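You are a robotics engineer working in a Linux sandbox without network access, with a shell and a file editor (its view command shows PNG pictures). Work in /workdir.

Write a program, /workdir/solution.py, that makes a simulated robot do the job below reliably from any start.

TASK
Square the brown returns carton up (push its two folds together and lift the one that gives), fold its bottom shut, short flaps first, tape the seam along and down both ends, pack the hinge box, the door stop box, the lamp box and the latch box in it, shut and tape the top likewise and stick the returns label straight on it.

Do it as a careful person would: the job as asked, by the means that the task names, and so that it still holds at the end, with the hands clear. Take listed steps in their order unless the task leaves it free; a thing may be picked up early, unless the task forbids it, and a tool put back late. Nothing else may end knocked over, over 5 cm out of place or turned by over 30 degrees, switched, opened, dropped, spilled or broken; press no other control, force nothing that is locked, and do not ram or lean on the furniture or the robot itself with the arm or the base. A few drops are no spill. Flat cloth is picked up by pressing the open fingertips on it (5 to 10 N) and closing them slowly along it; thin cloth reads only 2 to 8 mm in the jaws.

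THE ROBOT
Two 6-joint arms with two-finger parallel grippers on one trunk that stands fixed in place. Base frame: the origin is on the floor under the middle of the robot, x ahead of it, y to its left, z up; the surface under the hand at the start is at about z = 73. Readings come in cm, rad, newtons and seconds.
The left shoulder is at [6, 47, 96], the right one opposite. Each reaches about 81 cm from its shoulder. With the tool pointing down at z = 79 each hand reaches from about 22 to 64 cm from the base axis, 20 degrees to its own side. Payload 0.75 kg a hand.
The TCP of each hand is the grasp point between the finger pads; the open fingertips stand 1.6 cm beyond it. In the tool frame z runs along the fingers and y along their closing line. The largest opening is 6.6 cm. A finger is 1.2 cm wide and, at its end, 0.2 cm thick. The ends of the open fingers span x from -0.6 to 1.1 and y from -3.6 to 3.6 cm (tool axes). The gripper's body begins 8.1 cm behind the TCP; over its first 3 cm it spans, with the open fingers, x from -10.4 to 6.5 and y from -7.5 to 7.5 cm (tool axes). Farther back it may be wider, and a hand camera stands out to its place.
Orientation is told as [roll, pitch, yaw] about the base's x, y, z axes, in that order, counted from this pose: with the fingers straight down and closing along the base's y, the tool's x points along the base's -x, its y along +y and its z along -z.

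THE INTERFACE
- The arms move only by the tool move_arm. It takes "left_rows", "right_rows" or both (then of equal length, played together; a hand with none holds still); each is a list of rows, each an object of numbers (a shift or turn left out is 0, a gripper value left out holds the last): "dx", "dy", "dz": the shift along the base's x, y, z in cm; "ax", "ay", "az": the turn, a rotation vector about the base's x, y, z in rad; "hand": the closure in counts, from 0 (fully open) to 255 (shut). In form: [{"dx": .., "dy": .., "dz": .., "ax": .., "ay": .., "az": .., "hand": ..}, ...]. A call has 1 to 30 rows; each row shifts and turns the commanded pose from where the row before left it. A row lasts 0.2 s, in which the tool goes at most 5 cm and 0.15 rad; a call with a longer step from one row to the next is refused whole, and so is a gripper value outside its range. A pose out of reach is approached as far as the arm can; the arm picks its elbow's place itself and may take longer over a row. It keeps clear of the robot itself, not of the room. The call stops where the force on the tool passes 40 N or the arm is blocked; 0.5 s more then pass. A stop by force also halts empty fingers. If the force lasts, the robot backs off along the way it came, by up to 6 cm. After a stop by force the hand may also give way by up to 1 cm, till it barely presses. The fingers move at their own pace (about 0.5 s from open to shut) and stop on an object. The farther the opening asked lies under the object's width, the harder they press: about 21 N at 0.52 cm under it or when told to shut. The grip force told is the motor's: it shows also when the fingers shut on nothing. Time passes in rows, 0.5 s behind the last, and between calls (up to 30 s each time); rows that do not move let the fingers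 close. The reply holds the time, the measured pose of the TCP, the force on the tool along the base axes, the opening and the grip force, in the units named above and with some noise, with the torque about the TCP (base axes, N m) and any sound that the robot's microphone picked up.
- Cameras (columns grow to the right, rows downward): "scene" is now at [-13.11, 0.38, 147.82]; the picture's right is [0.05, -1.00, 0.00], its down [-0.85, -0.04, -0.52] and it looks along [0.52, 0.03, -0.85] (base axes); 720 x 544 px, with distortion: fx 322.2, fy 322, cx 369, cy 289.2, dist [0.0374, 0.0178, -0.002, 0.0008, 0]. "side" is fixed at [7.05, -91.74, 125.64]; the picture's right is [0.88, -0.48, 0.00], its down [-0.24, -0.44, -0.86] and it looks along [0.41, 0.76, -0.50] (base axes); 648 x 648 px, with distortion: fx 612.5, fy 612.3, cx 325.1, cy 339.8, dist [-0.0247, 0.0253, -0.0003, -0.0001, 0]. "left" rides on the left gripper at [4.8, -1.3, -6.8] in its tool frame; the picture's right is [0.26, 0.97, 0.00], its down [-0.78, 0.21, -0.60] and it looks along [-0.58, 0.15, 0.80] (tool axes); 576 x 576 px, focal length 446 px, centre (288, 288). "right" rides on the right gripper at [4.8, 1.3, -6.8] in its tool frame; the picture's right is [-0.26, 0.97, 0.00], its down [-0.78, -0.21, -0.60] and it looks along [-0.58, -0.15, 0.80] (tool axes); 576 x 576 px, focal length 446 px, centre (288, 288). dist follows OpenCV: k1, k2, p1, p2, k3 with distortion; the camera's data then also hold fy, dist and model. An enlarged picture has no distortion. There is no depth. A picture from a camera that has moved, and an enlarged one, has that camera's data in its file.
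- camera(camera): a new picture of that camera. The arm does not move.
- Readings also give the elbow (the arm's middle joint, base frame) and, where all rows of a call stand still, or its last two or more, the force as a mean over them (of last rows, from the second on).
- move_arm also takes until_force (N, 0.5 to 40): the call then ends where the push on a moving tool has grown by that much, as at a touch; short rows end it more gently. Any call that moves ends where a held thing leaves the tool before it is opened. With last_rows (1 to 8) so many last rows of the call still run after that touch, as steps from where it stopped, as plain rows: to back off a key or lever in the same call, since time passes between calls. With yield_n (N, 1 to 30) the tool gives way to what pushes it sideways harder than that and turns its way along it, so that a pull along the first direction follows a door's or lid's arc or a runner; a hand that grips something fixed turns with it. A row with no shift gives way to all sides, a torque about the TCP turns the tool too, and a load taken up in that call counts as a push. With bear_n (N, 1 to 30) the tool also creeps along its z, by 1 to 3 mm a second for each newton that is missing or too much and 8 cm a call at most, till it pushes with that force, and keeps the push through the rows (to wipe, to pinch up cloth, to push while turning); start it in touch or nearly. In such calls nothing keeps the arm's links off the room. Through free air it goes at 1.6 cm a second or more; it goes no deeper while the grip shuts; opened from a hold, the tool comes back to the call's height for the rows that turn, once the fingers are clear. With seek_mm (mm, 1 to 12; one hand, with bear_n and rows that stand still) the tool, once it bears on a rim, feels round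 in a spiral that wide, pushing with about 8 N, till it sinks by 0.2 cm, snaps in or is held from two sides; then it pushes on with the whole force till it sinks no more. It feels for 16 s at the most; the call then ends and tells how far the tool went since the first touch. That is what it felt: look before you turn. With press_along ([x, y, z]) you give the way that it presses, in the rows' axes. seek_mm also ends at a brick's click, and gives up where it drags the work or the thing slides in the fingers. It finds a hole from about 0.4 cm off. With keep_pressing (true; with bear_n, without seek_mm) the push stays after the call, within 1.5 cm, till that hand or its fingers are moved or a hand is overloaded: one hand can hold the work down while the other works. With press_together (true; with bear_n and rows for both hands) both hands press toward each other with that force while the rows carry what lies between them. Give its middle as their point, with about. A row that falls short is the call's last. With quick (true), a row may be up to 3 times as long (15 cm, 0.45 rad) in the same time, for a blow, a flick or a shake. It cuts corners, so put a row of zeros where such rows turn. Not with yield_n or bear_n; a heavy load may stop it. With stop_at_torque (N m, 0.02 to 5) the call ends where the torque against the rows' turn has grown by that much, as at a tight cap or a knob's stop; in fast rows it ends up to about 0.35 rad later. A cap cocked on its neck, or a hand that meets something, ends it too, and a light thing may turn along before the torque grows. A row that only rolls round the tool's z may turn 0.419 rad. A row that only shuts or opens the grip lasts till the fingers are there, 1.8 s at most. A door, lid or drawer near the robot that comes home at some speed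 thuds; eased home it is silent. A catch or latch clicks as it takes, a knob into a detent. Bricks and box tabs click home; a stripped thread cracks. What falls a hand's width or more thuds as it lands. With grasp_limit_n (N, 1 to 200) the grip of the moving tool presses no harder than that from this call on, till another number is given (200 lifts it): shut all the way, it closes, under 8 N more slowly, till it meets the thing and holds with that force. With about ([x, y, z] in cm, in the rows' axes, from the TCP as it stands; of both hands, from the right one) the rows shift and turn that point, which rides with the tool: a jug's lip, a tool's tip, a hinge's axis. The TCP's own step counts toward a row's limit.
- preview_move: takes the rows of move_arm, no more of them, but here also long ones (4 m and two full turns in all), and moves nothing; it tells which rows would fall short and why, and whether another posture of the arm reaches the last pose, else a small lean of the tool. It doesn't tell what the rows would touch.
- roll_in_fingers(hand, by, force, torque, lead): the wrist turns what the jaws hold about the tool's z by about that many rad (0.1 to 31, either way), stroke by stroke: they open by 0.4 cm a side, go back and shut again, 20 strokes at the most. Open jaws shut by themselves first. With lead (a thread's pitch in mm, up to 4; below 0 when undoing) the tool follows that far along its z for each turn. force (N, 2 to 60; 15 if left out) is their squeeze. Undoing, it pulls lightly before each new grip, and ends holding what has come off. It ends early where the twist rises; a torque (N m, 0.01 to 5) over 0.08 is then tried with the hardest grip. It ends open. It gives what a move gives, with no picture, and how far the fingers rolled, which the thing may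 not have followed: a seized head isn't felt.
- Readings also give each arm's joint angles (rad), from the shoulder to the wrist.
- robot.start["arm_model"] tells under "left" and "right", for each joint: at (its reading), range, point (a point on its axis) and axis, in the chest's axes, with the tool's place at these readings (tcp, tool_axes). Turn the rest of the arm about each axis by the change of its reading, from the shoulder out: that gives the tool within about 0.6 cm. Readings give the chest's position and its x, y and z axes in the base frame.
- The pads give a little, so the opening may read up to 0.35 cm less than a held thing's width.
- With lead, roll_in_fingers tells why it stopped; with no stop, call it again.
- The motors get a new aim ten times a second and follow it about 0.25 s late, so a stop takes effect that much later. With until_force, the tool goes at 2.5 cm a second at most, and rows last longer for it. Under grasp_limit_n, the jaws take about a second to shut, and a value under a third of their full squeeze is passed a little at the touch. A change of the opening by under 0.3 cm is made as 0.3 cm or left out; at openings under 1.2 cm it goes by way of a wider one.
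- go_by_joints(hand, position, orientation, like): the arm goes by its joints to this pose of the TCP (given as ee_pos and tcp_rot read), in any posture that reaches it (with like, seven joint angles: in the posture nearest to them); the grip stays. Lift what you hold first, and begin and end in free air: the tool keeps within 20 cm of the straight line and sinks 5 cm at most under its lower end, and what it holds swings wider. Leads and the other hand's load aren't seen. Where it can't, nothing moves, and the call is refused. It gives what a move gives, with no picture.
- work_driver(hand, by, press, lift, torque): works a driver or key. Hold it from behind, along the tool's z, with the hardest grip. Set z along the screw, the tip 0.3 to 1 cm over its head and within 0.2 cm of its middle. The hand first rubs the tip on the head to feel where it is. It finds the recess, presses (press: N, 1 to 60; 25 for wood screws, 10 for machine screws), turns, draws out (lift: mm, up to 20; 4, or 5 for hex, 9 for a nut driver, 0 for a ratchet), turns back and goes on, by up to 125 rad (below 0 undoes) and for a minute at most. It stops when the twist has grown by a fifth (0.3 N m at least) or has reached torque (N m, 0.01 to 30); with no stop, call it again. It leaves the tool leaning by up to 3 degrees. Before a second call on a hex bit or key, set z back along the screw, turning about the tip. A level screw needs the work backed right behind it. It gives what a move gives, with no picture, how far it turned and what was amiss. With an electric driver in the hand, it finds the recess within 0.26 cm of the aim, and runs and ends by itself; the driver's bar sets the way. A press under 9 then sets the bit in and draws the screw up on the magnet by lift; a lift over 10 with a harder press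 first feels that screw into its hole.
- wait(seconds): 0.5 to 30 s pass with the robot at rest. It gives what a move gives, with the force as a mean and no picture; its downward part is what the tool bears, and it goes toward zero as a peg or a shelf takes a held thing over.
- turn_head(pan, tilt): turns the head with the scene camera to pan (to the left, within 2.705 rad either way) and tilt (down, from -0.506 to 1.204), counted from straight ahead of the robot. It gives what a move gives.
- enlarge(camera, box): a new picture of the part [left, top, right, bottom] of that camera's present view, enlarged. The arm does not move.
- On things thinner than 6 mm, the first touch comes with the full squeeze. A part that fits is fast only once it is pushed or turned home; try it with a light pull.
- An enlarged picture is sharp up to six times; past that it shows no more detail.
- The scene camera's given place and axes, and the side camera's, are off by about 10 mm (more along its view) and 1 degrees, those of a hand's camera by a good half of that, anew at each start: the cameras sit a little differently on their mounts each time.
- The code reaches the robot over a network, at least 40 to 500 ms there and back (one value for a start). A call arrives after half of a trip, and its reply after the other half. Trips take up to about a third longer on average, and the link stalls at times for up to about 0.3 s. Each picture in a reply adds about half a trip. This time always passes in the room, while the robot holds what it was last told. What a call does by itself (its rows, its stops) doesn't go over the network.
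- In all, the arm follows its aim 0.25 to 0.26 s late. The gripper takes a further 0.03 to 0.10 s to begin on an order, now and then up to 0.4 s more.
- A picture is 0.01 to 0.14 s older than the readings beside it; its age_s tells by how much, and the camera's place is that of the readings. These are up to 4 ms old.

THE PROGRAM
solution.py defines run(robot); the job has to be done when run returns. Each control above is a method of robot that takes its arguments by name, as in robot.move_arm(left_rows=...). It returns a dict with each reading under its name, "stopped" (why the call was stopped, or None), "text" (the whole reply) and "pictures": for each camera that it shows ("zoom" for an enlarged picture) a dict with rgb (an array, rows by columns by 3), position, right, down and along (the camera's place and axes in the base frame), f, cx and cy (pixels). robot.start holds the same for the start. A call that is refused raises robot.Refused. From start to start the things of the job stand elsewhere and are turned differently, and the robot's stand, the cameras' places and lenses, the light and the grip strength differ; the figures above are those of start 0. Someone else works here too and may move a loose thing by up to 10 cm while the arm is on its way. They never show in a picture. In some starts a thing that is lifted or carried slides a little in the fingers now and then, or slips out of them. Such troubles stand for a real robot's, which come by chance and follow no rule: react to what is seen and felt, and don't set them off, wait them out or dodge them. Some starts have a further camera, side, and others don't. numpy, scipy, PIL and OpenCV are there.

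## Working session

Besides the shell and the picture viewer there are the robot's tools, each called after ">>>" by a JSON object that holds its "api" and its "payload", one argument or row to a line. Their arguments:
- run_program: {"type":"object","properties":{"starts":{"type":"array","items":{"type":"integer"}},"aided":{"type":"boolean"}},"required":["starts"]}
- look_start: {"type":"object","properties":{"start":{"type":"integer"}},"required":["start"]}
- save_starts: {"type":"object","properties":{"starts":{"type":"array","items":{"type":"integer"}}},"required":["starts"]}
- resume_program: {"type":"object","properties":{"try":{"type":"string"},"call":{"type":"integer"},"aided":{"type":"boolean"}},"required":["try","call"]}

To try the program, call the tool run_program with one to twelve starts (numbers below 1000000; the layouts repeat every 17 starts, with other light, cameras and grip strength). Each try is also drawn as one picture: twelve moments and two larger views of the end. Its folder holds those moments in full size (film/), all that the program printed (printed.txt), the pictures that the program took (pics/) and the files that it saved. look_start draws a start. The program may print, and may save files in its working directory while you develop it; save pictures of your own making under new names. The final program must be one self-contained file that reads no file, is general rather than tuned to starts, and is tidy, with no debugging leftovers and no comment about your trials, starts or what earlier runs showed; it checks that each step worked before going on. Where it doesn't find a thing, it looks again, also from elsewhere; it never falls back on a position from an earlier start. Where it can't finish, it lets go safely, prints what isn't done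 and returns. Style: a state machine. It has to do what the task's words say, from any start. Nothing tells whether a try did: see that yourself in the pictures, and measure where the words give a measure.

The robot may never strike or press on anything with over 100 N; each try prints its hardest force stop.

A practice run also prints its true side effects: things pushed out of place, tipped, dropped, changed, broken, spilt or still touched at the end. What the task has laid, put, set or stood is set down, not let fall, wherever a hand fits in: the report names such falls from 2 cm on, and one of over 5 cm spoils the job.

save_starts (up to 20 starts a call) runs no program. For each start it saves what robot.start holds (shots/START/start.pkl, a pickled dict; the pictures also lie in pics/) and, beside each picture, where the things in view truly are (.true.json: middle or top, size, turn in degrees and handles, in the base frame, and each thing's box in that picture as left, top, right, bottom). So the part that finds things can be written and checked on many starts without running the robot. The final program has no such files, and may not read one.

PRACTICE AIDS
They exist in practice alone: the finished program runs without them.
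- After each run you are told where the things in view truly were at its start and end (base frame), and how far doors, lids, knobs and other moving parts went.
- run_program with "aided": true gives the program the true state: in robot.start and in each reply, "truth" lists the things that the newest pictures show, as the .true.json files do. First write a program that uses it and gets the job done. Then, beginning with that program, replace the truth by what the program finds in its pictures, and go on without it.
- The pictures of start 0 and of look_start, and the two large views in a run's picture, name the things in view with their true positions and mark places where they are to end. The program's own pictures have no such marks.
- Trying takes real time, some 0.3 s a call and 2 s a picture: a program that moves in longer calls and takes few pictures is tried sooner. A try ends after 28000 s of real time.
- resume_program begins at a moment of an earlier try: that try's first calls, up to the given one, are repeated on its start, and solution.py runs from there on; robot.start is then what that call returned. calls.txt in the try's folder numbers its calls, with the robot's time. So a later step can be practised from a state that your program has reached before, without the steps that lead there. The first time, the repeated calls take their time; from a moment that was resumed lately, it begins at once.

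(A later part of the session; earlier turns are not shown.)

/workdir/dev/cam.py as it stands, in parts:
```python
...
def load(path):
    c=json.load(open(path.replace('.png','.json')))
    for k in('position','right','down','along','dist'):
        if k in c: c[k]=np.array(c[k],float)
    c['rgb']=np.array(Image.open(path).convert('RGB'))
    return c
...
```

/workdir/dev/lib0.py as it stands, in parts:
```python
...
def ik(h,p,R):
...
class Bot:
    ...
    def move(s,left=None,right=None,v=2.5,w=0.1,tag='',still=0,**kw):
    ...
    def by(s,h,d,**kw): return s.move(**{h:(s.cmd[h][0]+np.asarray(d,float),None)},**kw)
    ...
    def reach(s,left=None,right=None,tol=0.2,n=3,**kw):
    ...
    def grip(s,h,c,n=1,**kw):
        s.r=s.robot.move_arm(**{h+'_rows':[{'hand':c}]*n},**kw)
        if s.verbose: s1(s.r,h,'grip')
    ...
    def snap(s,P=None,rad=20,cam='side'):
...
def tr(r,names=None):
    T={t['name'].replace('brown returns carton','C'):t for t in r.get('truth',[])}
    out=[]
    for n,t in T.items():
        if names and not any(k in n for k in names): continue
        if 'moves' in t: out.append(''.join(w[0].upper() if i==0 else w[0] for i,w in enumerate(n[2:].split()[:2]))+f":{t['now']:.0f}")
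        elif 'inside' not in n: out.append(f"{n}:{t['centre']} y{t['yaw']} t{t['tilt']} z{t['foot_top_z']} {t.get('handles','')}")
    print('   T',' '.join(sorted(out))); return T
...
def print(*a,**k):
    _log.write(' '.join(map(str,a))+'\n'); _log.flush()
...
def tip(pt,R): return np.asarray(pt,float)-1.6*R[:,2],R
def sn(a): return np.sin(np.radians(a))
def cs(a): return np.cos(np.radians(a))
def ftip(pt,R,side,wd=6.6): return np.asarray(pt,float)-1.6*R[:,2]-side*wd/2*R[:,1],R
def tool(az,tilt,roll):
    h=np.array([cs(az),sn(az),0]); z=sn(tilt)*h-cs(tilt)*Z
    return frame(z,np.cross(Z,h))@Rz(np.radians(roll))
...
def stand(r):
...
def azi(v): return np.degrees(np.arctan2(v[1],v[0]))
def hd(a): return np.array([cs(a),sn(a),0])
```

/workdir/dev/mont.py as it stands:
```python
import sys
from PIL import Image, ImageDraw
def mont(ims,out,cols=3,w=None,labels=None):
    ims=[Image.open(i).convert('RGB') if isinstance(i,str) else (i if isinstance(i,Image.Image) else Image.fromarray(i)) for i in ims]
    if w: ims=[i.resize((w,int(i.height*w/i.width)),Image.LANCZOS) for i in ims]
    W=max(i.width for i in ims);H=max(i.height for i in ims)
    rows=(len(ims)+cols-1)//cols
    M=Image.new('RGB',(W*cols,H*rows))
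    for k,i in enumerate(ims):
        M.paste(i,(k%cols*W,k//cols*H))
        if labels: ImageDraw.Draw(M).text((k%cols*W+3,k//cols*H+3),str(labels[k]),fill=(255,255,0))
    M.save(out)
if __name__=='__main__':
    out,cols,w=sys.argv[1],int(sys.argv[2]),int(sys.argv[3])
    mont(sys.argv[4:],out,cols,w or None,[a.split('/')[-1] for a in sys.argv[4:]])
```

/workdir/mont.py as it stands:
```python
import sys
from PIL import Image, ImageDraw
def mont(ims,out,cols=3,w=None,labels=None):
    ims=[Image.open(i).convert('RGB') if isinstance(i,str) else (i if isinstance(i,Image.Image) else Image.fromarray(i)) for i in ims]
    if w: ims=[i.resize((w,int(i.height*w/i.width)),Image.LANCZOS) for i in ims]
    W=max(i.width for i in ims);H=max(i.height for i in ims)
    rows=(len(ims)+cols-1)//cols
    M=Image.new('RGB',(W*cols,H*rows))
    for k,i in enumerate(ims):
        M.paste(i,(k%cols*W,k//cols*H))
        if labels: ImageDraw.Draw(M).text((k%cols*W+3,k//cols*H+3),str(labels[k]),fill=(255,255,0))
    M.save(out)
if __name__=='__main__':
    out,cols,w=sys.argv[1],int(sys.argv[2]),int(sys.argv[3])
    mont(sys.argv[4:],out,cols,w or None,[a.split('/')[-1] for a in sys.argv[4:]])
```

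View /workdir/start0/pics/000_scene.png

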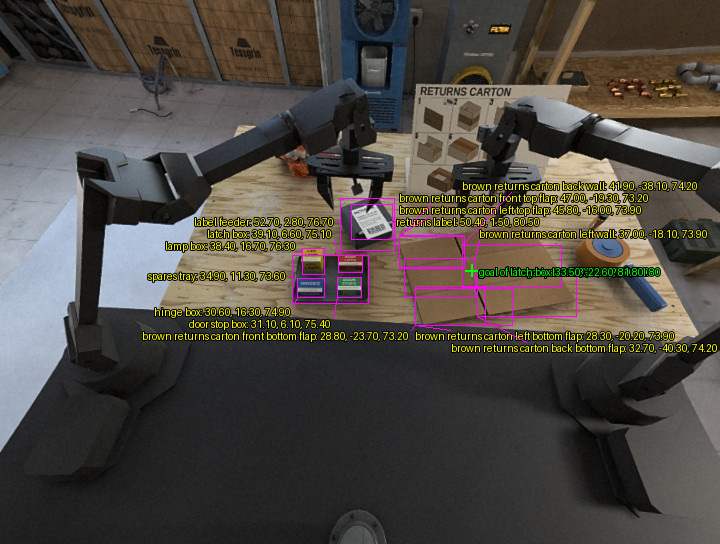

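View /workdir/start0/pics/000_side.png

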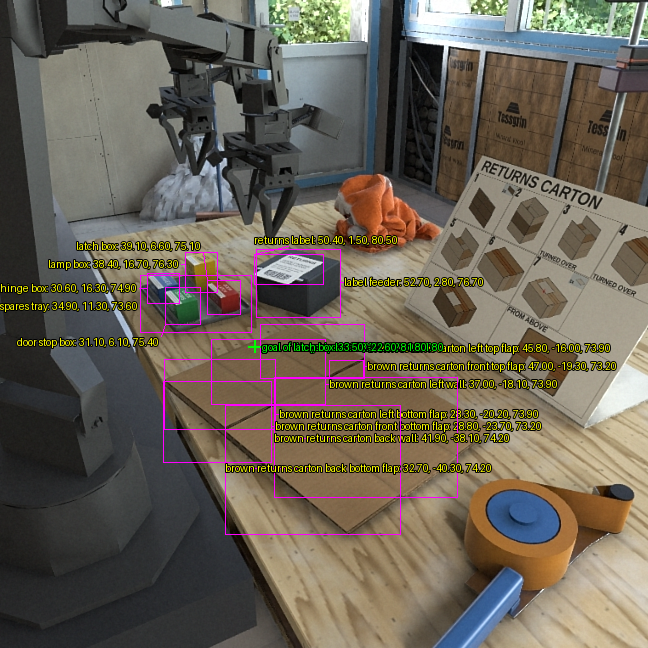

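```bash
cd /workdir; cat runs/032_start14/log.txt | cut -c1-220; ls runs/032_start14 runs/032_start14/pics; python3 - <<'E'
import json
t=json.load(open('shots/14/pics/000_scene.true.json'))
for x in (t if isinstance(t,list) else t['things']): print({k:v for k,v in x.items() if k!='box'})
E
cat dev/geo.py
```

```text
 t=115.8 l p[27.17, -0.56, 103.54] r[-0.014, -1.012, -1.161] F[2.3, -7.2, 0.2] T[0.11, 0.06, 0.02] w6.59 g0.1 
 t=117.0 r p[44.04, -42.3, 105.86] r[0.056, -0.799, 1.948] F[-0.8, 0.0, -3.2] T[-0.08, -0.09, -0.03] w6.59 g0.1 
gop right [(np.float64(0.59), array([ 0.12,  0.17,  1.41,  0.25,  1.64, -0.31])), (np.float64(0.16), array([ 0.12,  0.17,  1.41, -2.89, -1.64,  2.83]))]
gop t=119.1 r p[44.85, -37.59, 103.61] r[0.276, 0.03, 0.433] F[7.4, 0.7, 0.9] T[0.05, -0.01, 0.09] w6.59 g0.2 
 reach2 [0.36 0.18 0.37] t=122.8 r p[43.59, -34.33, 98.17] r[0.262, 0.009, 0.429] F[0.6, 0.1, 1.9] T[0.03, 0.03, 0.0] w6.59 g0.2 
 t=124.4 r p[43.6, -34.2, 91.33] r[0.26, 0.003, 0.429] F[1.6, -0.4, 5.1] T[0.12, 0.13, -0.05] w6.59 g0.1 
   T Bb:-9 Bt:0 Bw:92 C:[30.8, -27.8, 86.6] y-66.0 t90 z[81.6, 91.7]  Fb:-1 Ft:1 Lb:54 Rb:98 Rt:1 Rw:88
 t=125.3 r p[43.63, -34.73, 91.1] r[0.266, 0.009, 0.433] F[-4.1, 0.3, 3.3] T[0.09, 0.0, -0.06] w6.59 g0.1 
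grip t=126.5 r p[43.72, -35.11, 90.92] r[0.262, 0.012, 0.431] F[0.0, -0.3, 1.0] T[0.03, 0.07, -0.02] w1.67 g9.5 
   T Bb:-9 Bt:0 Bw:93 C:[30.4, -27.7, 86.6] y-65.0 t90 z[81.6, 91.7]  Fb:-1 Ft:1 Lb:54 Rb:142 Rt:1 Rw:87
grip t=128.4 r p[43.71, -35.07, 90.96] r[0.262, 0.014, 0.429] F[0.9, 0.4, 1.3] T[0.08, 0.1, 0.07] w6.59 g0.0 
 t=130.2 r p[43.93, -35.3, 104.01] r[0.269, 0.038, 0.438] F[0.1, 0.1, -2.8] T[0.02, -0.07, 0.02] w6.59 g0.0 
   T Bb:-9 Bw:92 C:[30.2, -27.7, 86.6] y-65.0 t90 z[81.6, 91.7]  Fb:-1 Lb:54 Lt:-1 Lw:88 Rb:93 Rt:1 Rw:88
 t=132.9 r p[33.36, -14.87, 103.75] r[-0.267, 0.019, 0.437] F[-4.4, -7.2, -3.6] T[0.06, 0.05, 0.08] w6.59 g0.1 
 reach2 [-0.03 -0.16 -0.03] t=136.3 r p[33.59, -14.6, 97.77] r[-0.272, 0.021, 0.431] F[-5.1, -6.9, -1.9] T[0.05, -0.06, 0.07] w6.59 g0.0 
 t=137.9 r p[33.76, -14.16, 91.43] r[-0.265, 0.005, 0.431] F[1.3, 0.5, 6.3] T[-0.19, 0.0, 0.01] w6.59 g0.1 
   T Bb:-9 Bt:1 Bw:92 C:[30.2, -27.6, 86.6] y-66.0 t90 z[81.6, 91.7]  Fb:-1 Ft:1 Lb:99 Lt:-1 Lw:88 Rb:76
 t=138.7 r p[33.62, -13.89, 90.82] r[-0.276, 0.012, 0.426] F[-2.9, -7.4, 3.4] T[-0.09, -0.03, 0.07] w6.59 g0.1 
grip t=139.7 r p[33.05, -13.39, 90.6] r[-0.272, 0.018, 0.433] F[-4.3, -7.2, -0.2] T[0.1, -0.12, 0.03] w1.76 g7.7 
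   T Bb:-8 Bt:1 Bw:93 C:[30.4, -27.8, 86.6] y-64.0 t90 z[81.6, 91.7]  Fb:-1 Ft:1 Lb:146 Lt:-1 Lw:87 Rb:75
grip t=141.6 r p[33.09, -13.38, 90.62] r[-0.274, 0.016, 0.433] F[-0.1, 0.6, 1.7] T[-0.04, -0.02, 0.03] w6.59 g0.0 
 t=143.3 r p[33.06, -12.93, 104.0] r[-0.279, 0.035, 0.426] F[-1.9, -2.8, -4.1] T[0.06, 0.0, -0.07] w6.59 g0.2 
   T Bb:-8 Bw:92 C:[30.5, -27.9, 86.6] y-64.0 t90 z[81.6, 91.7]  Fb:-1 Ft:1 Lb:97 Lt:-1 Lw:88 Rb:75 Rw:88
runs/032_start14:
calls.txt
film
film.png
hist.pkl
log.txt
pics
printed.txt
solution.py

runs/032_start14/pics:
132_side.json
132_side.png
136_scene.json
136_scene.png
144_side.json
144_side.png
145_zoom.json
145_zoom.png
148_zoom.json
148_zoom.png
151_zoom.json
151_zoom.png
152_scene.json
152_scene.png
160_zoom.json
160_zoom.png
163_zoom.json
163_zoom.png
166_zoom.json
166_zoom.png
{'name': 'brown returns carton', 'centre': [42.0, -11.8, 73.2], 'size': [24.0, 10.1, 0.4], 'yaw': -90.0, 'tilt': 0, 'foot_top_z': [73.0, 73.3]}
{'name': 'hinge box', 'centre': [32.9, 24.1, 74.9], 'size': [6.4, 4.0, 3.0], 'yaw': -95.0, 'tilt': 0, 'foot_top_z': [73.4, 76.4]}
{'name': 'brown returns carton inside', 'top': [37.5, -11.8, 81.8], 'size': [22.8, 15.8], 'yaw': -90.0}
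{'name': 'door stop box', 'centre': [31.9, 13.9, 75.4], 'size': [6.0, 4.0, 4.0], 'yaw': -95.0, 'tilt': 0, 'foot_top_z': [73.4, 77.4]}
{'name': 'lamp box', 'centre': [40.7, 23.3, 76.3], 'size': [5.0, 4.4, 5.8], 'yaw': -95.0, 'tilt': 0, 'foot_top_z': [73.4, 79.2]}
{'name': 'latch box', 'centre': [39.9, 13.1, 75.1], 'size': [6.6, 3.6, 3.4], 'yaw': -95.0, 'tilt': 0, 'foot_top_z': [73.4, 76.8]}
{'name': 'returns label', 'centre': [51.9, 15.7, 80.5], 'size': [7.6, 11.4, 0.0], 'yaw': -90.0, 'tilt': 0, 'foot_top_z': [80.4, 80.6]}
{'name': 'brown returns carton left bottom flap', 'centre': [33.0, -8.3, 73.9], 'handles': [[29.5, -11.0, 74.0]], 'moves': 'turns', 'axis': [0.0, -1.0, 0.03], 'pivot': [37.3, -8.3, 73.9], 'now': 0.0, 'shut_open': [90.0, 0.0]}
{'name': 'brown returns carton front bottom flap', 'centre': [32.6, -11.8, 73.2], 'handles': [[29.1, -7.9, 73.2]], 'moves': 'turns', 'axis': [0.0, 1.0, 0.0], 'pivot': [36.9, -11.8, 73.2], 'now': 0.0, 'shut_open': [90.0, 0.0]}
{'name': 'brown returns carton left wall', 'centre': [42.0, -8.3, 73.9], 'moves': 'turns', 'axis': [-1.0, 0.0, 0.0], 'pivot': [42.0, -16.8, 74.0], 'now': 2.0, 'shut_open': [90.0, 0.0]}
{'name': 'brown returns carton back bottom flap', 'centre': [32.6, -28.8, 74.2], 'handles': [[29.1, -32.7, 74.2]], 'moves': 'turns', 'axis': [0.0, -1.0, 0.0], 'pivot': [36.9, -28.8, 74.2], 'now': 0.0, 'shut_open': [90.0, 0.0]}
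{'name': 'brown returns carton back wall', 'centre': [42.0, -28.8, 74.2], 'moves': 'turns', 'axis': [-1.0, 0.0, 0.0], 'pivot': [42.0, -40.8, 74.0], 'now': 178.0, 'shut_open': [90.0, 0.0]}
{'name': 'brown returns carton left top flap', 'centre': [51.0, -8.3, 73.9], 'handles': [[54.5, -8.3, 73.9]], 'moves': 'turns', 'axis': [0.0, 1.0, -0.03], 'pivot': [46.7, -8.3, 73.9], 'now': 0.0, 'shut_open': [90.0, 0.0]}
{'name': 'brown returns carton front top flap', 'centre': [51.4, -11.8, 73.2], 'handles': [[54.9, -11.8, 73.2]], 'moves': 'turns', 'axis': [0.0, -1.0, 0.0], 'pivot': [47.1, -11.8, 73.2], 'now': 0.0, 'shut_open': [90.0, 0.0]}
{'name': 'brown returns carton right bottom flap', 'centre': [33.0, -32.3, 73.5], 'handles': [[29.5, -29.6, 73.4]], 'moves': 'turns', 'axis': [0.0, 1.0, -0.03], 'pivot': [37.3, -32.3, 73.5], 'now': -0.0, 'shut_open': [90.0, 0.0]}
{'name': 'spares tray', 'centre': [36.4, 18.5, 73.6], 'size': [20.0, 15.0, 1.2], 'yaw': -95.0, 'tilt': 0, 'foot_top_z': [73.0, 74.2]}
import numpy as np, cv2, itertools
from scipy.spatial import ConvexHull
import builtins
_src=open('/workdir/dev/lib0.py').read().replace("_log=open('log.txt','w')","").replace("def print(*a,**k):","def _p(*a,**k):")
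exec(_src)
def boxpts(lo,hi): return np.array(list(itertools.product(*zip(lo,hi))),float)
def grip_parts(h,wd=0):
    P={}
    for s in(1,-1):
        a=wd/2
        P['f%d'%s]=np.array([[x,s*y,z] for z,xs,ys in((1.6,(-0.5,0.7),(a,a+0.2)),(-5.3,(-2.7,2.7),(a+0.45,a+2.4)),(-8.1,(-2,2),(a+0.6,a+2.4))) for x in xs for y in ys])
    P['rail']=boxpts([-3.6,-7.5,-10.7],[3,7.5,-8.1])
    sg=1 if h=='right' else -1
    P['cam']=np.array([[5.2+dx,sg*1.4+y,-7.9+dz] for dx,dz in((1.3,0),(0,1.3),(-1.3,0),(0,-1.3)) for y in(-1.1,1.1)])
    P['d405']=np.array([[x,y,z] for x,z in((-10.4,-9.5),(-11.6,-12),(-7,-14.5),(-4,-14),(-4,-11.5)) for y in(-2.2,2.2)])
    P['wrist']=boxpts([-3.3,-3.3,-21.5],[3.3,3.3,-10.7])
    return P
def link(a,b,r):
    d=unit(b-a); s=unit(np.cross(d,[0,0,1.])) if abs(d[2])<.99 else X; t=np.cross(d,s)
    return np.array([p+i*r*s+j*r*t for p in(a,b) for i in(-1,1) for j in(-1,1)])
def arm_parts(h,p,R,wd=0):
    P={h[0]+'.'+k:p+v@R.T for k,v in grip_parts(h,wd).items()}
    q=ik(h,p,R)
    if q:
        _,_,e,w=fk(h,q[0]); P[h[0]+'.fore']=link(e,w,2.6); P[h[0]+'.upper']=link(SH[h],e,2.6)
    return P
def gun_parts(c,G):
    a=np.linspace(0,2*np.pi,14,endpoint=False); cyl=lambda u,v,r,w0,w1:np.array([[u+r*np.cos(t),v+r*np.sin(t),w] for t in a for w in(w0,w1)])
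    P={'handle':boxpts([-6,-1,-1.6],[6,1,1.6]),'roll':cyl(13.3,3.25,5.3,-2.6,2.6),'roller':cyl(23.5,-2.7,1.2,-2.6,2.6),
       'blade':boxpts([22.1,-1.4,-2.5],[22.5,-0.2,2.5]),'plate':np.array([[u,v,w] for u,v in((4,-1.3),(4,3.7),(14,5),(23.5,-2),(23.5,-3.4),(19,-2.3)) for w in(-2.9,-2.7)])}
    return {'g.'+k:np.asarray(c)+(v-ROLLER)@G.T for k,v in P.items()}
def obb(c,size,yaw): return np.asarray(c)+boxpts(-np.array(size)/2,np.array(size)/2)@Rz(np.radians(yaw)).T
def dist(A,B):
    "distance between two convex hulls (Gilbert iterations), 0 when they overlap"
    v=A.mean(0)-B.mean(0)
    for _ in range(80):
        w=A[np.argmin(A@v)]-B[np.argmax(B@v)]; d=v-w; dd=d@d
        if v@v<1e-4 : return 0.
        if v@d<=2e-3*(v@v) or dd<1e-9: break
        v=v-min(1,(v@d)/dd)*d
    n=unit(v); return max(0.,(A@n).min()-(B@n).max())
def clear(PA,PB,skip=(),top=3,lim=6):
    out=[]
    for a,A in PA.items():
        for b,B in PB.items():
            if any(i in a and j in b for i,j in skip): continue
            gap=np.maximum(A.min(0)-B.max(0),B.min(0)-A.max(0)).max()
            if gap<lim: out.append((round(dist(A,B),1),a,b))
    return sorted(out)[:top]
WORLD={'table':boxpts([22,-75,68],[100,55,73]),'plat':boxpts([-20,-62,70],[17,62,83.3])}
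def draw(parts,az,el,centre=(38,-20,90),s=6,size=(520,460)):
    f=-np.array([cs(el)*cs(az),cs(el)*sn(az),sn(el)]); r=unit(np.cross(f,Z)); d=np.cross(f,r)
    im=np.full((size[1],size[0],3),255,np.uint8); zb=np.full(im.shape[:2],1e9); yy,xx=np.mgrid[:size[1],:size[0]]
    col={'l':(90,160,90),'r':(100,120,200),'g':(230,140,40),'c':(190,150,100),'t':(235,225,200),'p':(120,120,120)}
    for k,V in parts.items():
        H=ConvexHull(V,qhull_options='QJ'); Q=(V-centre)@np.stack([r,d,f],1); Q[:,:2]=Q[:,:2]*s+np.array(size)/2
        for t,eq in zip(H.simplices,H.equations):
            if eq[:3]@f>=-1e-3: continue
            m=np.zeros(zb.shape,np.uint8); cv2.fillConvexPoly(m,np.round(Q[t,:2]).astype(np.int32),1)
            try: co=np.linalg.solve(np.c_[Q[t,:2],np.ones(3)],Q[t,2])
            except Exception: continue
            z=np.clip(co[0]*xx+co[1]*yy+co[2],Q[t,2].min(),Q[t,2].max()); m=(m>0)&(z<zb); zb[m]=z[m]
            im[m]=np.array(col.get(k[0],(200,80,160)))*(0.65+0.35*eq[:3]@unit([-.4,-.3,.85]))
    return im
def carton_parts(C,e,H=10.1,long=(0,0),short=(0,0),under=False):
    "upright carton; C = middle of its floor; flap angles 0 = straight up, 90 = shut"
    n=np.cross(Z,e); F=np.stack([e,n,Z],1); top=H+(8.5 if under else 0); P={}
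    for s in(1,-1):
        P['c.lw%d'%s]=boxpts([-12,s*8.5-.17,0],[12,s*8.5+.17,top]); P['c.sw%d'%s]=boxpts([s*12-.17,-8.5,0],[s*12+.17,8.5,top-.3])
        a=long[s<0]; P['c.lf%d'%s]=np.array([[x,s*(8.5-l*sn(a)+t*cs(a)),top+l*cs(a)+t*sn(a)] for x in(-11.8,11.8) for l in(0,8.5) for t in(-.17,.17)])
        a=short[s<0]; P['c.sf%d'%s]=np.array([[s*(12-l*sn(a)+t*cs(a)),y,top-.35+l*cs(a)+t*sn(a)] for y in(-8.1,8.1) for l in(0,8.5) for t in(-.17,.17)])
    return {k:np.asarray(C)+v@F.T for k,v in P.items()}
def slab(o,a,b,t=0.17):
    nn=unit(np.cross(a,b)); return np.array([o+i*a+j*b+k*t*nn for i in(0,1) for j in(0,1) for k in(-1,1)])
def carton(C,e,n,th=90,**fl):
    "C = middle of the front wall, e left->right, n bottom->top; flaps Lb,Rb,Fb,Bb,Lt.. in degrees inward"
    C=np.asarray(C,float); m=np.cross(e,n); d=cs(th)*e+sn(th)*m; di=sn(th)*e-cs(th)*m
    W={'F':(C-12*e,24*e,m,5.05),'B':(C-12*e+17*d,24*e,-m,5.05),'L':(C-12*e,17*d,di,4.7),'R':(C+12*e,17*d,-di,4.7)}; P={}
    for k,(o,a,i,hh) in W.items():
        P['c.%sw'%k]=slab(o-hh*n,a,2*hh*n); u=unit(a)
        for s,t in((-1,'b'),(1,'t')):
            an=fl.get(k+t,0); P['c.'+k+t]=slab(o+s*hh*n+0.35*u,a-0.7*u,8.5*(cs(an)*s*n+sn(an)*i))
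    return P
def tool(az,tilt,roll):
    "az: heading of the tool's z (deg), tilt from straight down; roll 0: closing level with D405 up, 180: hand camera up, +-90: closing upright"
    h=np.array([cs(az),sn(az),0]); z=sn(tilt)*h-cs(tilt)*Z
    return frame(z,np.cross(Z,h))@Rz(np.radians(roll))
```

```bash
cd /workdir; ls v; ls runs/00*/pics | head -120; cat runs/006_start*/log.txt | cut -c1-200 | head -70
```

```text
a.png
b.png
runs/002_start0/pics:
000_left.json
000_left.png
000_right.json
000_right.png
000_scene.json
000_scene.png
000_side.json
000_side.png
001_zoom.json
001_zoom.png
002_zoom.json
002_zoom.png
004_zoom.json
004_zoom.png
005_zoom.json
005_zoom.png
006_zoom.json
006_zoom.png
007_zoom.json
007_zoom.png
008_right.json
008_right.png
009_scene.json
009_scene.png

runs/003_start0/pics:
000_left.json
000_left.png
000_right.json
000_right.png
000_scene.json
000_scene.png
000_side.json
000_side.png
014_right.json
014_right.png
016_right.json
016_right.png
018_right.json
018_right.png
021_right.json
021_right.png
023_right.json
023_right.png
025_scene.json
025_scene.png

runs/004_start0/pics:
000_left.json
000_left.png
000_right.json
000_right.png
000_scene.json
000_scene.png
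000_side.json
000_side.png
004_zoom.json
004_zoom.png
008_zoom.json
008_zoom.png
011_zoom.json
011_zoom.png
015_zoom.json
015_zoom.png

runs/005_start0/pics:
000_left.json
000_left.png
000_right.json
000_right.png
000_scene.json
000_scene.png
000_side.json
000_side.png
006_zoom.json
006_zoom.png
011_zoom.json
011_zoom.png
016_zoom.json
016_zoom.png
021_zoom.json
021_zoom.png
026_zoom.json
026_zoom.png
031_zoom.json
031_zoom.png

runs/006_start0/pics:
000_left.json
000_left.png
000_right.json
000_right.png
000_scene.json
000_scene.png
000_side.json
000_side.png
007_right.json
007_right.png
013_zoom.json
013_zoom.png
014_right.json
014_right.png
018_zoom.json
018_zoom.png
025_zoom.json
025_zoom.png
027_zoom.json
027_zoom.png
028_right.json
028_right.png

runs/007_start0/pics:
018_side.json
018_side.png
019_zoom.json
019_zoom.png
026_zoom.json
026_zoom.png
031_zoom.json
go t=1.8 l p[35.09, 29.76, 104.25] r[0.014, 0.023, -0.002] F[5.0, -3.6, 1.5] T[0.03, 0.08, 0.06] w6.6 g0.0 
go t=4.4 r p[34.66, -68.78, 83.94] r[0.005, -0.517, 0.297] F[1.5, -0.7, 3.0] T[0.08, 0.05, 0.01] w6.6 g0.1 
at t=6.8 r p[38.64, -66.92, 74.99] r[0.021, -0.51, 0.281] F[-3.3, 2.7, 3.2] T[0.06, 0.02, 0.0] w6.6 g0.0 
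grip t=8.4 r p[38.73, -66.99, 75.02] r[0.016, -0.513, 0.287] F[-3.4, 2.9, 3.6] T[-0.13, 0.04, -0.04] w2.2 g20.8 
lift t=11.8 r p[38.48, -66.87, 79.81] r[0.04, -0.498, 0.279] F[-0.3, 0.0, -9.6] T[-0.26, 0.24, -0.01] w2.18 g21.1 
   T blue tape gun:[42.9, -63.6, 80.0] y18.0 t8 z[74.9, 85.0] [[34.6, -68.0, 81.2]]
lift t=15.3 r p[38.67, -67.37, 99.43] r[0.047, -0.487, 0.278] F[0.0, -1.6, -8.0] T[-0.16, 0.19, 0.06] w2.18 g21.4 
[array([0.09, 0.22, 1.81, 1.19, 1.16, 0.95]), array([ 0.09,  0.22,  1.81, -1.95, -1.16, -2.19])]
up t=24.1 r p[47.46, -26.78, 99.91] r[0.435, 0.981, -1.192] F[-0.9, -0.7, -2.1] T[-0.1, 0.1, 0.12] w2.18 g20.8 
   T blue tape gun:[50.3, -26.9, 95.4] y20.0 t93 z[78.9, 111.9] [[46.6, -27.8, 104.1]]
touch t=28.3 r p[47.6, -26.56, 95.0] r[0.463, 0.996, -1.173] F[-1.7, -0.2, -0.3] T[-0.02, -0.22, -0.02] w2.18 g21.1 stopped in row 17 (right hand): the force on the tool changed by as much as was aske
press t=29.5 r p[47.6, -26.56, 95.0] r[0.463, 0.996, -1.175] F[1.9, 0.6, 2.5] T[-0.08, 0.11, 0.08] w2.18 g20.8 
   T blue tape gun:[50.5, -26.7, 90.5] y20.0 t94 z[74.0, 107.0] [[46.7, -27.6, 99.2]]
drag t=32.2 r p[43.95, -26.7, 95.01] r[0.464, 0.997, -1.18] F[6.0, -0.7, 1.0] T[-0.06, -0.07, 0.09] w2.18 g20.6 
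drag t=34.8 r p[39.85, -26.63, 95.0] r[0.452, 0.996, -1.188] F[7.4, 0.0, -0.7] T[-0.07, 0.07, 0.05] w2.18 g21.0 
drag t=37.4 r p[35.67, -26.74, 94.99] r[0.447, 0.995, -1.192] F[6.3, -1.0, -0.6] T[-0.1, 0.1, 0.04] w2.18 g21.5 
drag t=40.0 r p[31.59, -26.76, 94.88] r[0.438, 0.99, -1.199] F[6.4, -1.2, -3.1] T[-0.12, 0.17, 0.08] w2.18 g20.5 
   T blue tape gun:[34.4, -27.0, 90.5] y17.0 t93 z[74.0, 106.9] [[30.7, -27.7, 99.2]]
raise t=43.3 r p[31.14, -26.76, 99.06] r[0.408, 0.991, -1.222] F[-0.1, 0.4, -8.9] T[0.03, 0.05, -0.1] w2.18 g20.8 
   T blue tape gun:[33.9, -27.0, 94.6] y17.0 t93 z[78.1, 111.0] [[30.4, -27.7, 103.3]]
```

```bash
cd /workdir; sed -n '/^def run/,$p' runs/007_start*/solution.py; cat runs/032_start14/printed.txt; cat dev/p2.py
```

```text
def run(robot):
    b=Bot(robot); h='right'; al=52
    d=-Rz(np.radians(14))@X; c0=np.array([38.,-17.9,82.])
    P=lambda c,th: gun_tool(c,gun_R(d,th),al)
    for th,pr in((90,0.8),(56,0.6),(135,0.6)):
        c=c0
        b.move(right=P(c,th),v=1.5,w=0.06,still=2,tag='up')
        b.move(right=P(c-[0,0,9],th),v=0.4,until_force=6,tag='touch')
        b.by(h,[0,0,-pr],still=4,tag='press')
        tr(b.snap([36,-18,78],12),['gun'])
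        for i in range(3):
            b.by(h,d*3,v=0.4,still=0,tag='drag')
        b.by(h,[0,0,5],v=0.4,tag='raise')
        tr(b.snap([34,-18,78],12),['gun'])
from geo import *
def path(Cc,az,top,al,th1=80,th2=150):
    d=np.array([cs(az),sn(az),0]); c=lambda s,z:np.array([*Cc,top])+s*d+z*Z
    W=[(-13.3,-5,th1),(-13.3,0,th1),(-12,1.2,85),(0,1.2,110),(12,1.2,135),(13.3,0,th2),(13.3,-5,th2),(13.3,-5,th2-15)]
    return [(c(s,z),gun_R(d,th)) for s,z,th in W]
if __name__=='__main__':
  for al in(52,30):
    for az in range(0,360,15):
        out=[]
        for top in(91.8,83.6):
            W=path((39,-17),az,top,al); P=[gun_tool(c,G,al) for c,G in W]
            m=[follow('right',q,P[1:]) for q in ik('right',*P[0])]; m=[x for x in m if x is not None]
            cl=min((clear({**arm_parts('right',*p,2),**gun_parts(*w)},WORLD,top=1) or [(9,)])[0] for p,w in zip(P,W))
            out.append((round(max(m),2) if m else None,[int(np.linalg.norm(p-20*R[:,2]-SH['right'])) for p,R in (P[0],P[3],P[6])],cl))
        if any(o[0] for o in out): print(al,az,out)
```

```bash
cd /workdir; python3 mont.py v/a.png 3 640 runs/002_start0/pics/00[124567]_zoom.png; python3 mont.py v/b.png 3 600 runs/007_start0/pics/*zoom.png
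```

```text
(no output)
```

View /workdir/v/a.png

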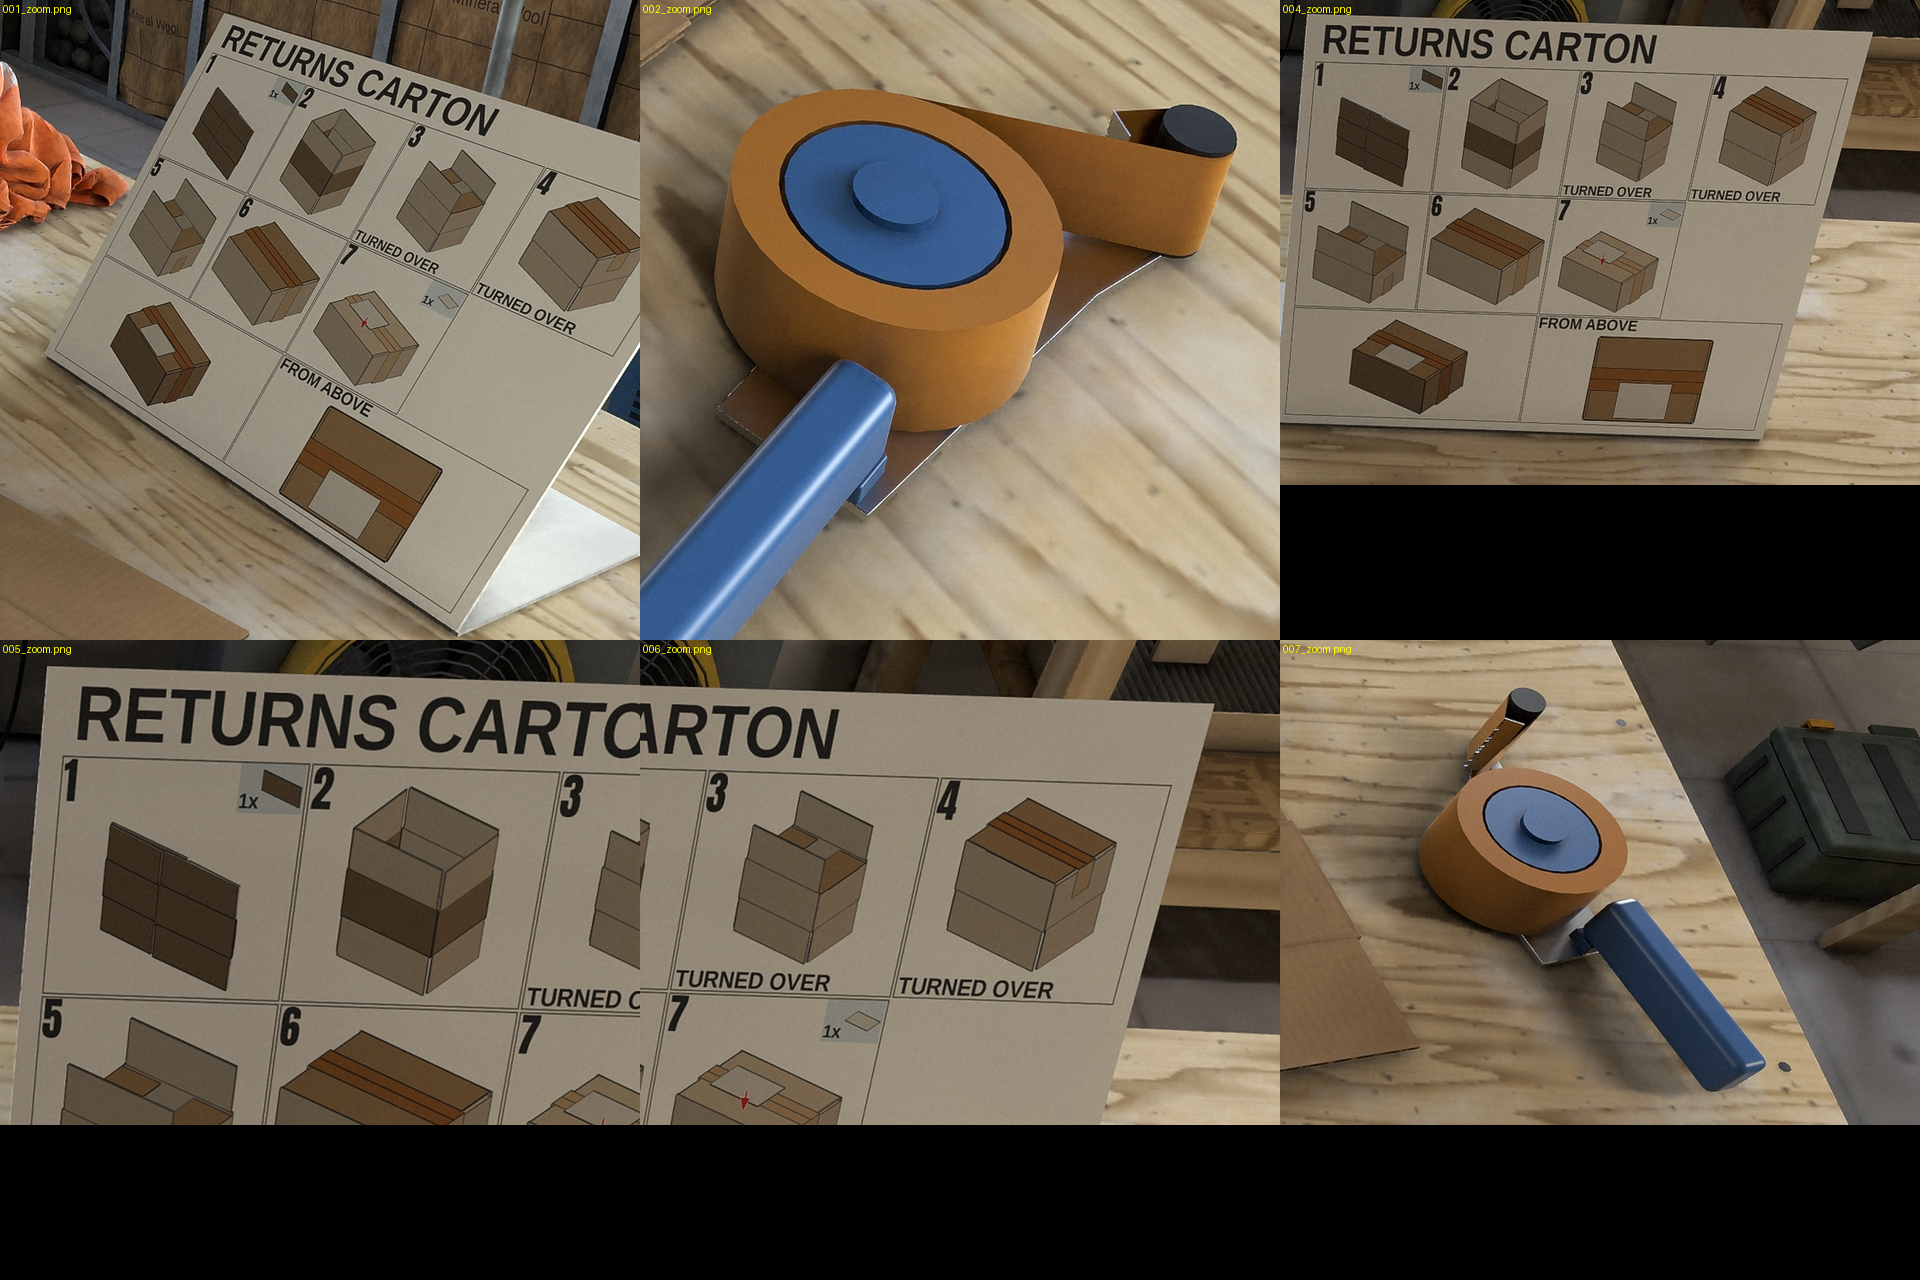

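View /workdir/v/b.png

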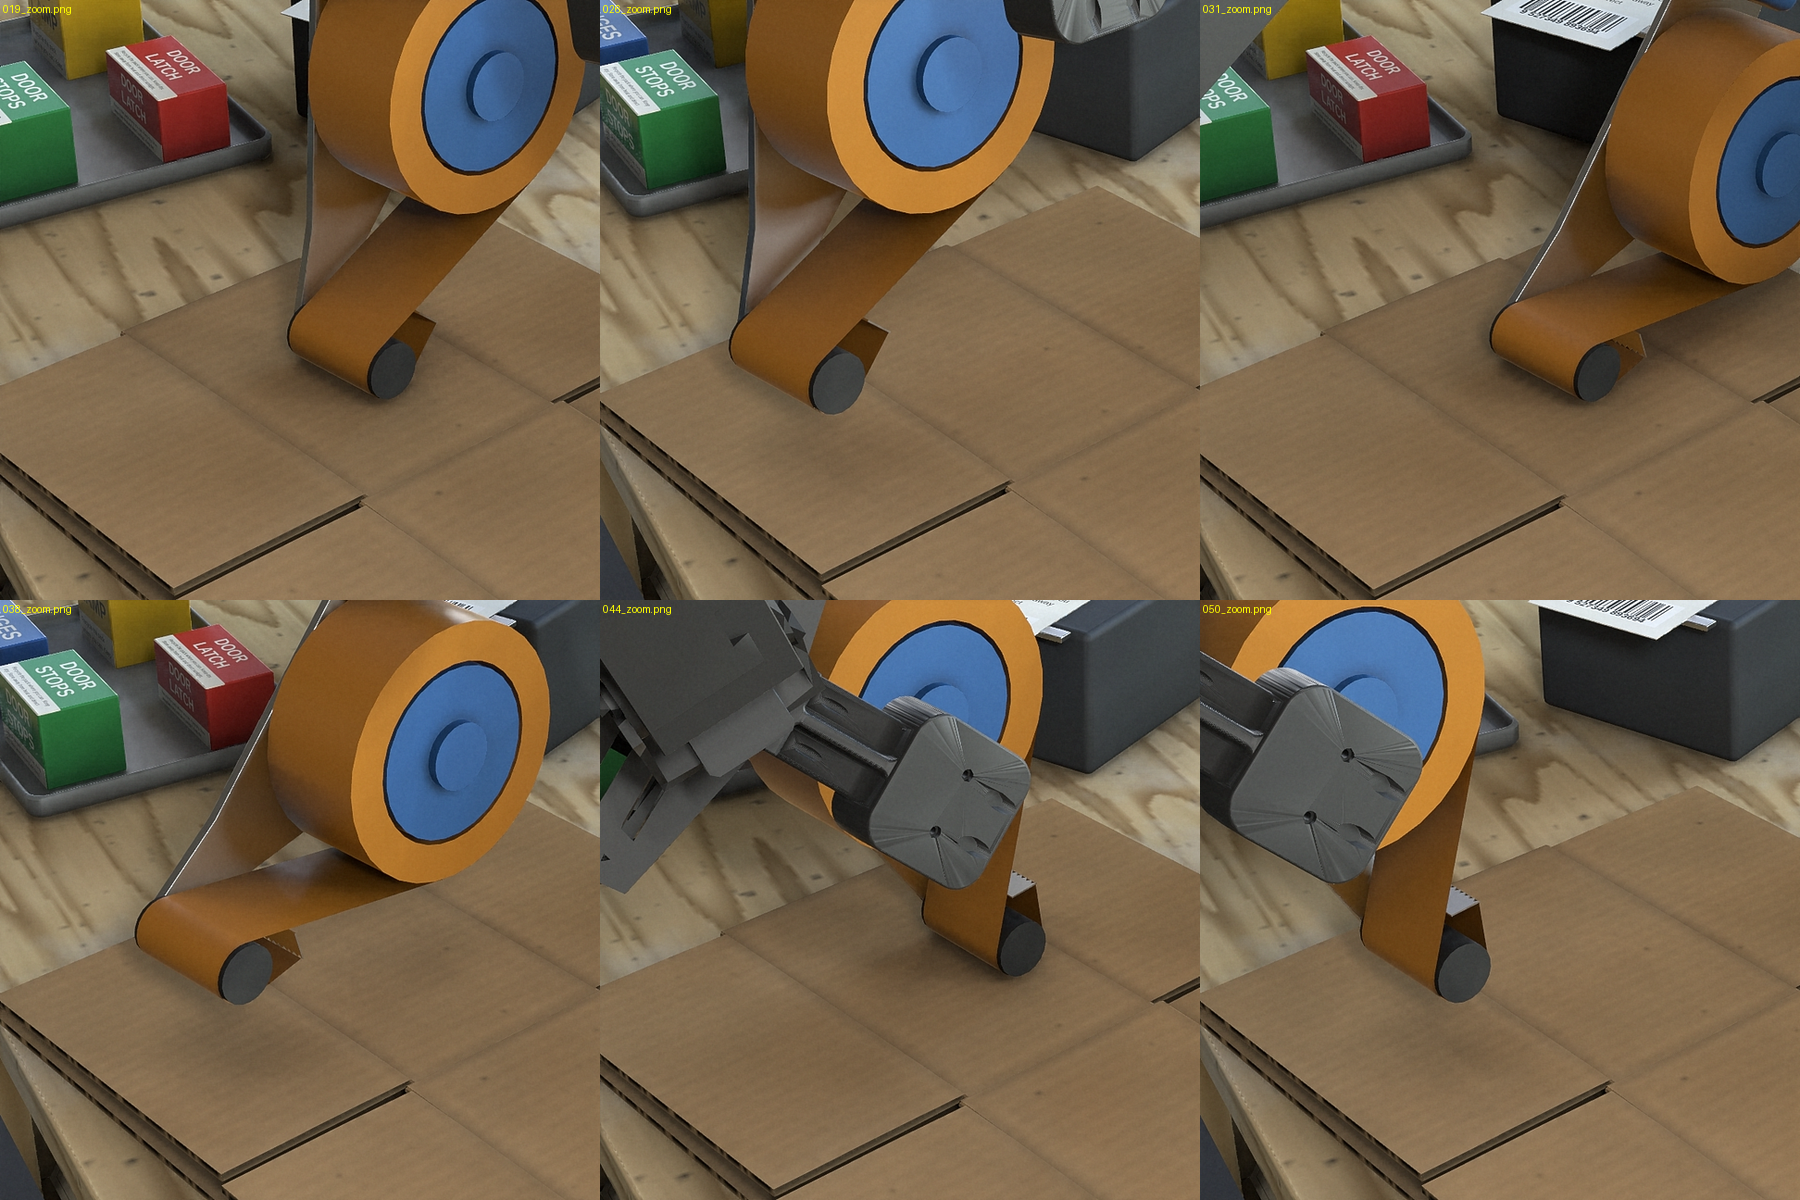

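```bash
cd /workdir; cat > dev/e1.py <<'E'
def run(robot):
    b=Bot(robot); b.snap()
    L,A,R_,B,th,e,m=stand(robot.camera(camera='scene')); Cc=(L+R_)/2; H=91.6; az=azi(e)
    P=lambda s,t,z:Cc+s*e+t*m+(H+z)*Z
    RL=tool(az,58,0); RR=tool(az+180,30,0)
    lp=lambda t,z:ftip(P(-6,t,z),RL,-1)
    rp=lambda t,z:tip(P(-3,t,z),RR)
    b.grip('right',255)
    b.move(right=[(b.cmd['right'][0]+[0,-3,3],None),rp(11,13)])
    b.move(left=lp(-10.5,12))
    b.reach(left=lp(-10.5,5.5),right=rp(10.5,6.8))
    b.reach(left=lp(-9.3,5.5),right=rp(9.3,6.8))
    ol=b.cmd['left'][0]-lp(-9.3,5.5)[0]; orr=b.cmd['right'][0]-rp(9.3,6.8)[0]
    tr(b.snap(Cc+92*Z,22),['C'])
    RP=lambda a,ld=0:(rp(8.5-6.8*sn(a)+.4*cs(a)-ld*cs(a),6.8*cs(a)+.2*sn(a))[0]+orr,None)
    b.move(right=[RP(a,1.5) for a in(15,30,45)],left=[(lp(-8,5.5)[0]+ol,None)]*3,v=3); tr(b.snap(Cc+92*Z,22),['C'])
    b.move(right=[RP(a,1) for a in(60,75,90)],v=3); tr(b.snap(Cc+92*Z,22),['C'])
    b.by('right',[0,0,-.5]); tr(b.snap(Cc+92*Z,22),['C'])
    LP=lambda a,ld=0:(lp(-8.5+5.3*sn(a)-.2*cs(a)+ld*cs(a),5.3*cs(a)+.2*sn(a))[0]+ol,None)
    b.move(left=[LP(a,2) for a in(15,30,45)],v=3); tr(b.snap(Cc+92*Z,22),['C'])
    b.move(left=[LP(a,2) for a in(60,75,90)],v=3); tr(b.snap(Cc+92*Z,22),['C'])
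    b.by('left',[0,0,-.8]); tr(b.snap(Cc+92*Z,22),['C'])
    b.by('right',[0,-2,6]); tr(b.snap(Cc+92*Z,22),['C'])
E
cat dev/lib0.py dev/e1.py > solution.py; cat > dev/t1.py <<'E'
from geo import *
Cc=np.array([38.4,-24.3,0]); e=hd(-64); m=hd(26); az=-64
P=lambda s,t,z:Cc+s*e+t*m+(91.6+z)*Z
RL=tool(az,58,0); RR=tool(az+180,30,0)
for t,z in((-10.5,12),(-10.5,5.5),(-3.3,0)): print(ik('left',*ftip(P(-6,t,z),RL,-1)))
for t,z in((11,13),(10.5,6.8),(1.7,0)): print(ik('right',*tip(P(-3,t,z),RR)))
E
python3 dev/t1.py
```

```text
[array([ 1.29,  0.75,  0.79, -0.25,  0.62,  0.3 ]), array([ 1.29,  0.75,  0.79,  2.89, -0.62, -2.84])]
[array([ 1.29,  0.77,  0.96, -0.36,  0.43,  0.42]), array([ 1.29,  0.77,  0.96,  2.78, -0.43, -2.72])]
[array([ 1.16,  0.79,  1.1 , -0.15,  0.23,  0.16]), array([ 1.16,  0.79,  1.1 ,  3.  , -0.23, -2.98])]
[array([ 0.42,  0.53,  0.88,  0.53,  1.72, -1.52]), array([ 0.42,  0.53,  0.88, -2.61, -1.72,  1.62])]
[array([ 0.42,  0.5 ,  1.15,  0.52,  1.52, -1.64]), array([ 0.42,  0.5 ,  1.15, -2.62, -1.52,  1.5 ])]
[array([ 0.41,  0.27,  1.75,  0.56,  1.2 , -1.84]), array([ 0.41,  0.27,  1.75, -2.58, -1.2 ,  1.3 ])]
```

>>> {"api": "resume_program", "payload": {
  "try": "032_start14",
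  "call": 132,
  "aided": true
}}

```text
start 14: the program ran to its end; ended at 166 s after 27 calls; force stops 0; side effects: returns carton back bottom is still touched; picture: runs/033_start14/film.png
truly, at the start (base frame, cm): brown returns carton middle [42.0, -11.8, 73.2], turned -90.0 degrees; hinge box middle [32.9, 24.1, 74.9], turned -95.0 degrees; brown returns carton inside top [37.5, -11.8, 81.8], turned -90.0 degrees; door stop box middle [31.9, 13.9, 75.4], turned -95.0 degrees; lamp box middle [40.7, 23.3, 76.3], turned -95.0 degrees; latch box middle [39.9, 13.1, 75.1], turned -95.0 degrees; returns label middle [51.9, 15.7, 80.5], turned -90.0 degrees; brown returns carton left bottom flap middle [33.0, -8.3, 73.9], turned to 0.0 degrees (shut 90.0, open 0.0); brown returns carton front bottom flap middle [32.6, -11.8, 73.2], turned to 0.0 degrees (shut 90.0, open 0.0); brown returns carton left wall middle [42.0, -8.3, 73.9], turned to 2.0 degrees (shut 90.0, open 0.0); brown returns carton back bottom flap middle [32.6, -28.8, 74.2], turned to 0.0 degrees (shut 90.0, open 0.0); brown returns carton back wall middle [42.0, -28.8, 74.2], turned to 178.0 degrees (shut 90.0, open 0.0); brown returns carton left top flap middle [51.0, -8.3, 73.9], turned to 0.0 degrees (shut 90.0, open 0.0); brown returns carton front top flap middle [51.4, -11.8, 73.2], turned to 0.0 degrees (shut 90.0, open 0.0); brown returns carton right bottom flap middle [33.0, -32.3, 73.5], turned to -0.0 degrees (shut 90.0, open 0.0); spares tray middle [36.4, 18.5, 73.6], turned -95.0 degrees
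truly, at the end (base frame, cm): brown returns carton middle [24.1, -29.0, 86.6], turned -87.0 degrees; hinge box middle [32.9, 24.1, 74.9], turned -95.0 degrees; brown returns carton inside top [32.8, -28.5, 91.1], turned -87.0 degrees; door stop box middle [31.9, 13.9, 75.4], turned -95.0 degrees; lamp box middle [40.7, 23.3, 76.3], turned -95.0 degrees; latch box middle [39.9, 13.1, 75.1], turned -95.0 degrees; returns label middle [51.9, 15.7, 80.5], turned -90.0 degrees; brown returns carton back bottom flap middle [41.2, -28.5, 96.1], turned to 3.1 degrees (shut 90.0, open 0.0); brown returns carton front bottom flap middle [24.2, -29.0, 96.0], turned to 1.5 degrees (shut 90.0, open 0.0); brown returns carton left bottom flap middle [32.2, -20.8, 92.2], turned to 78.7 degrees (shut 90.0, open 0.0); brown returns carton left wall middle [32.1, -16.6, 86.7], turned to 88.4 degrees (shut 90.0, open 0.0); brown returns carton back wall middle [41.5, -28.4, 86.7], turned to 91.6 degrees (shut 90.0, open 0.0); brown returns carton right bottom flap middle [33.3, -36.7, 92.5], turned to 75.2 degrees (shut 90.0, open 0.0); brown returns carton left top flap middle [32.1, -16.5, 77.7], turned to -1.1 degrees (shut 90.0, open 0.0); brown returns carton right wall middle [33.5, -40.9, 86.7], turned to 88.4 degrees (shut 90.0, open 0.0); brown returns carton front top flap middle [24.1, -29.0, 77.3], turned to -0.3 degrees (shut 90.0, open 0.0)
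truly, parts that move: brown returns carton left bottom flap turns from 90 (shut) to 0 (open) degrees: 0 at the start, 0 to 145.8 on the way, 78.7 at the end; brown returns carton front bottom flap turns from 90 (shut) to 0 (open) degrees: 0 at the start, -1.5 to 7.7 on the way, 1.5 at the end; brown returns carton left wall turns from 90 (shut) to 0 (open) degrees: 2 at the start, 2 to 90.4 on the way, 88.4 at the end; brown returns carton back bottom flap turns from 90 (shut) to 0 (open) degrees: 0 at the start, -9 to 11.7 on the way, 3.1 at the end; brown returns carton back wall turns from 90 (shut) to 0 (open) degrees: 178 at the start, 89.6 to 178 on the way, 91.6 at the end; brown returns carton left top flap turns from 90 (shut) to 0 (open) degrees: 0 at the start, -1.3 to 0 on the way, -1.1 at the end; brown returns carton front top flap turns from 90 (shut) to 0 (open) degrees: 0 at the start, -0.3 to 1.3 on the way, -0.3 at the end; brown returns carton right bottom flap turns from 90 (shut) to 0 (open) degrees: -0 at the start, -0 to 141.9 on the way, 75.2 at the end
```

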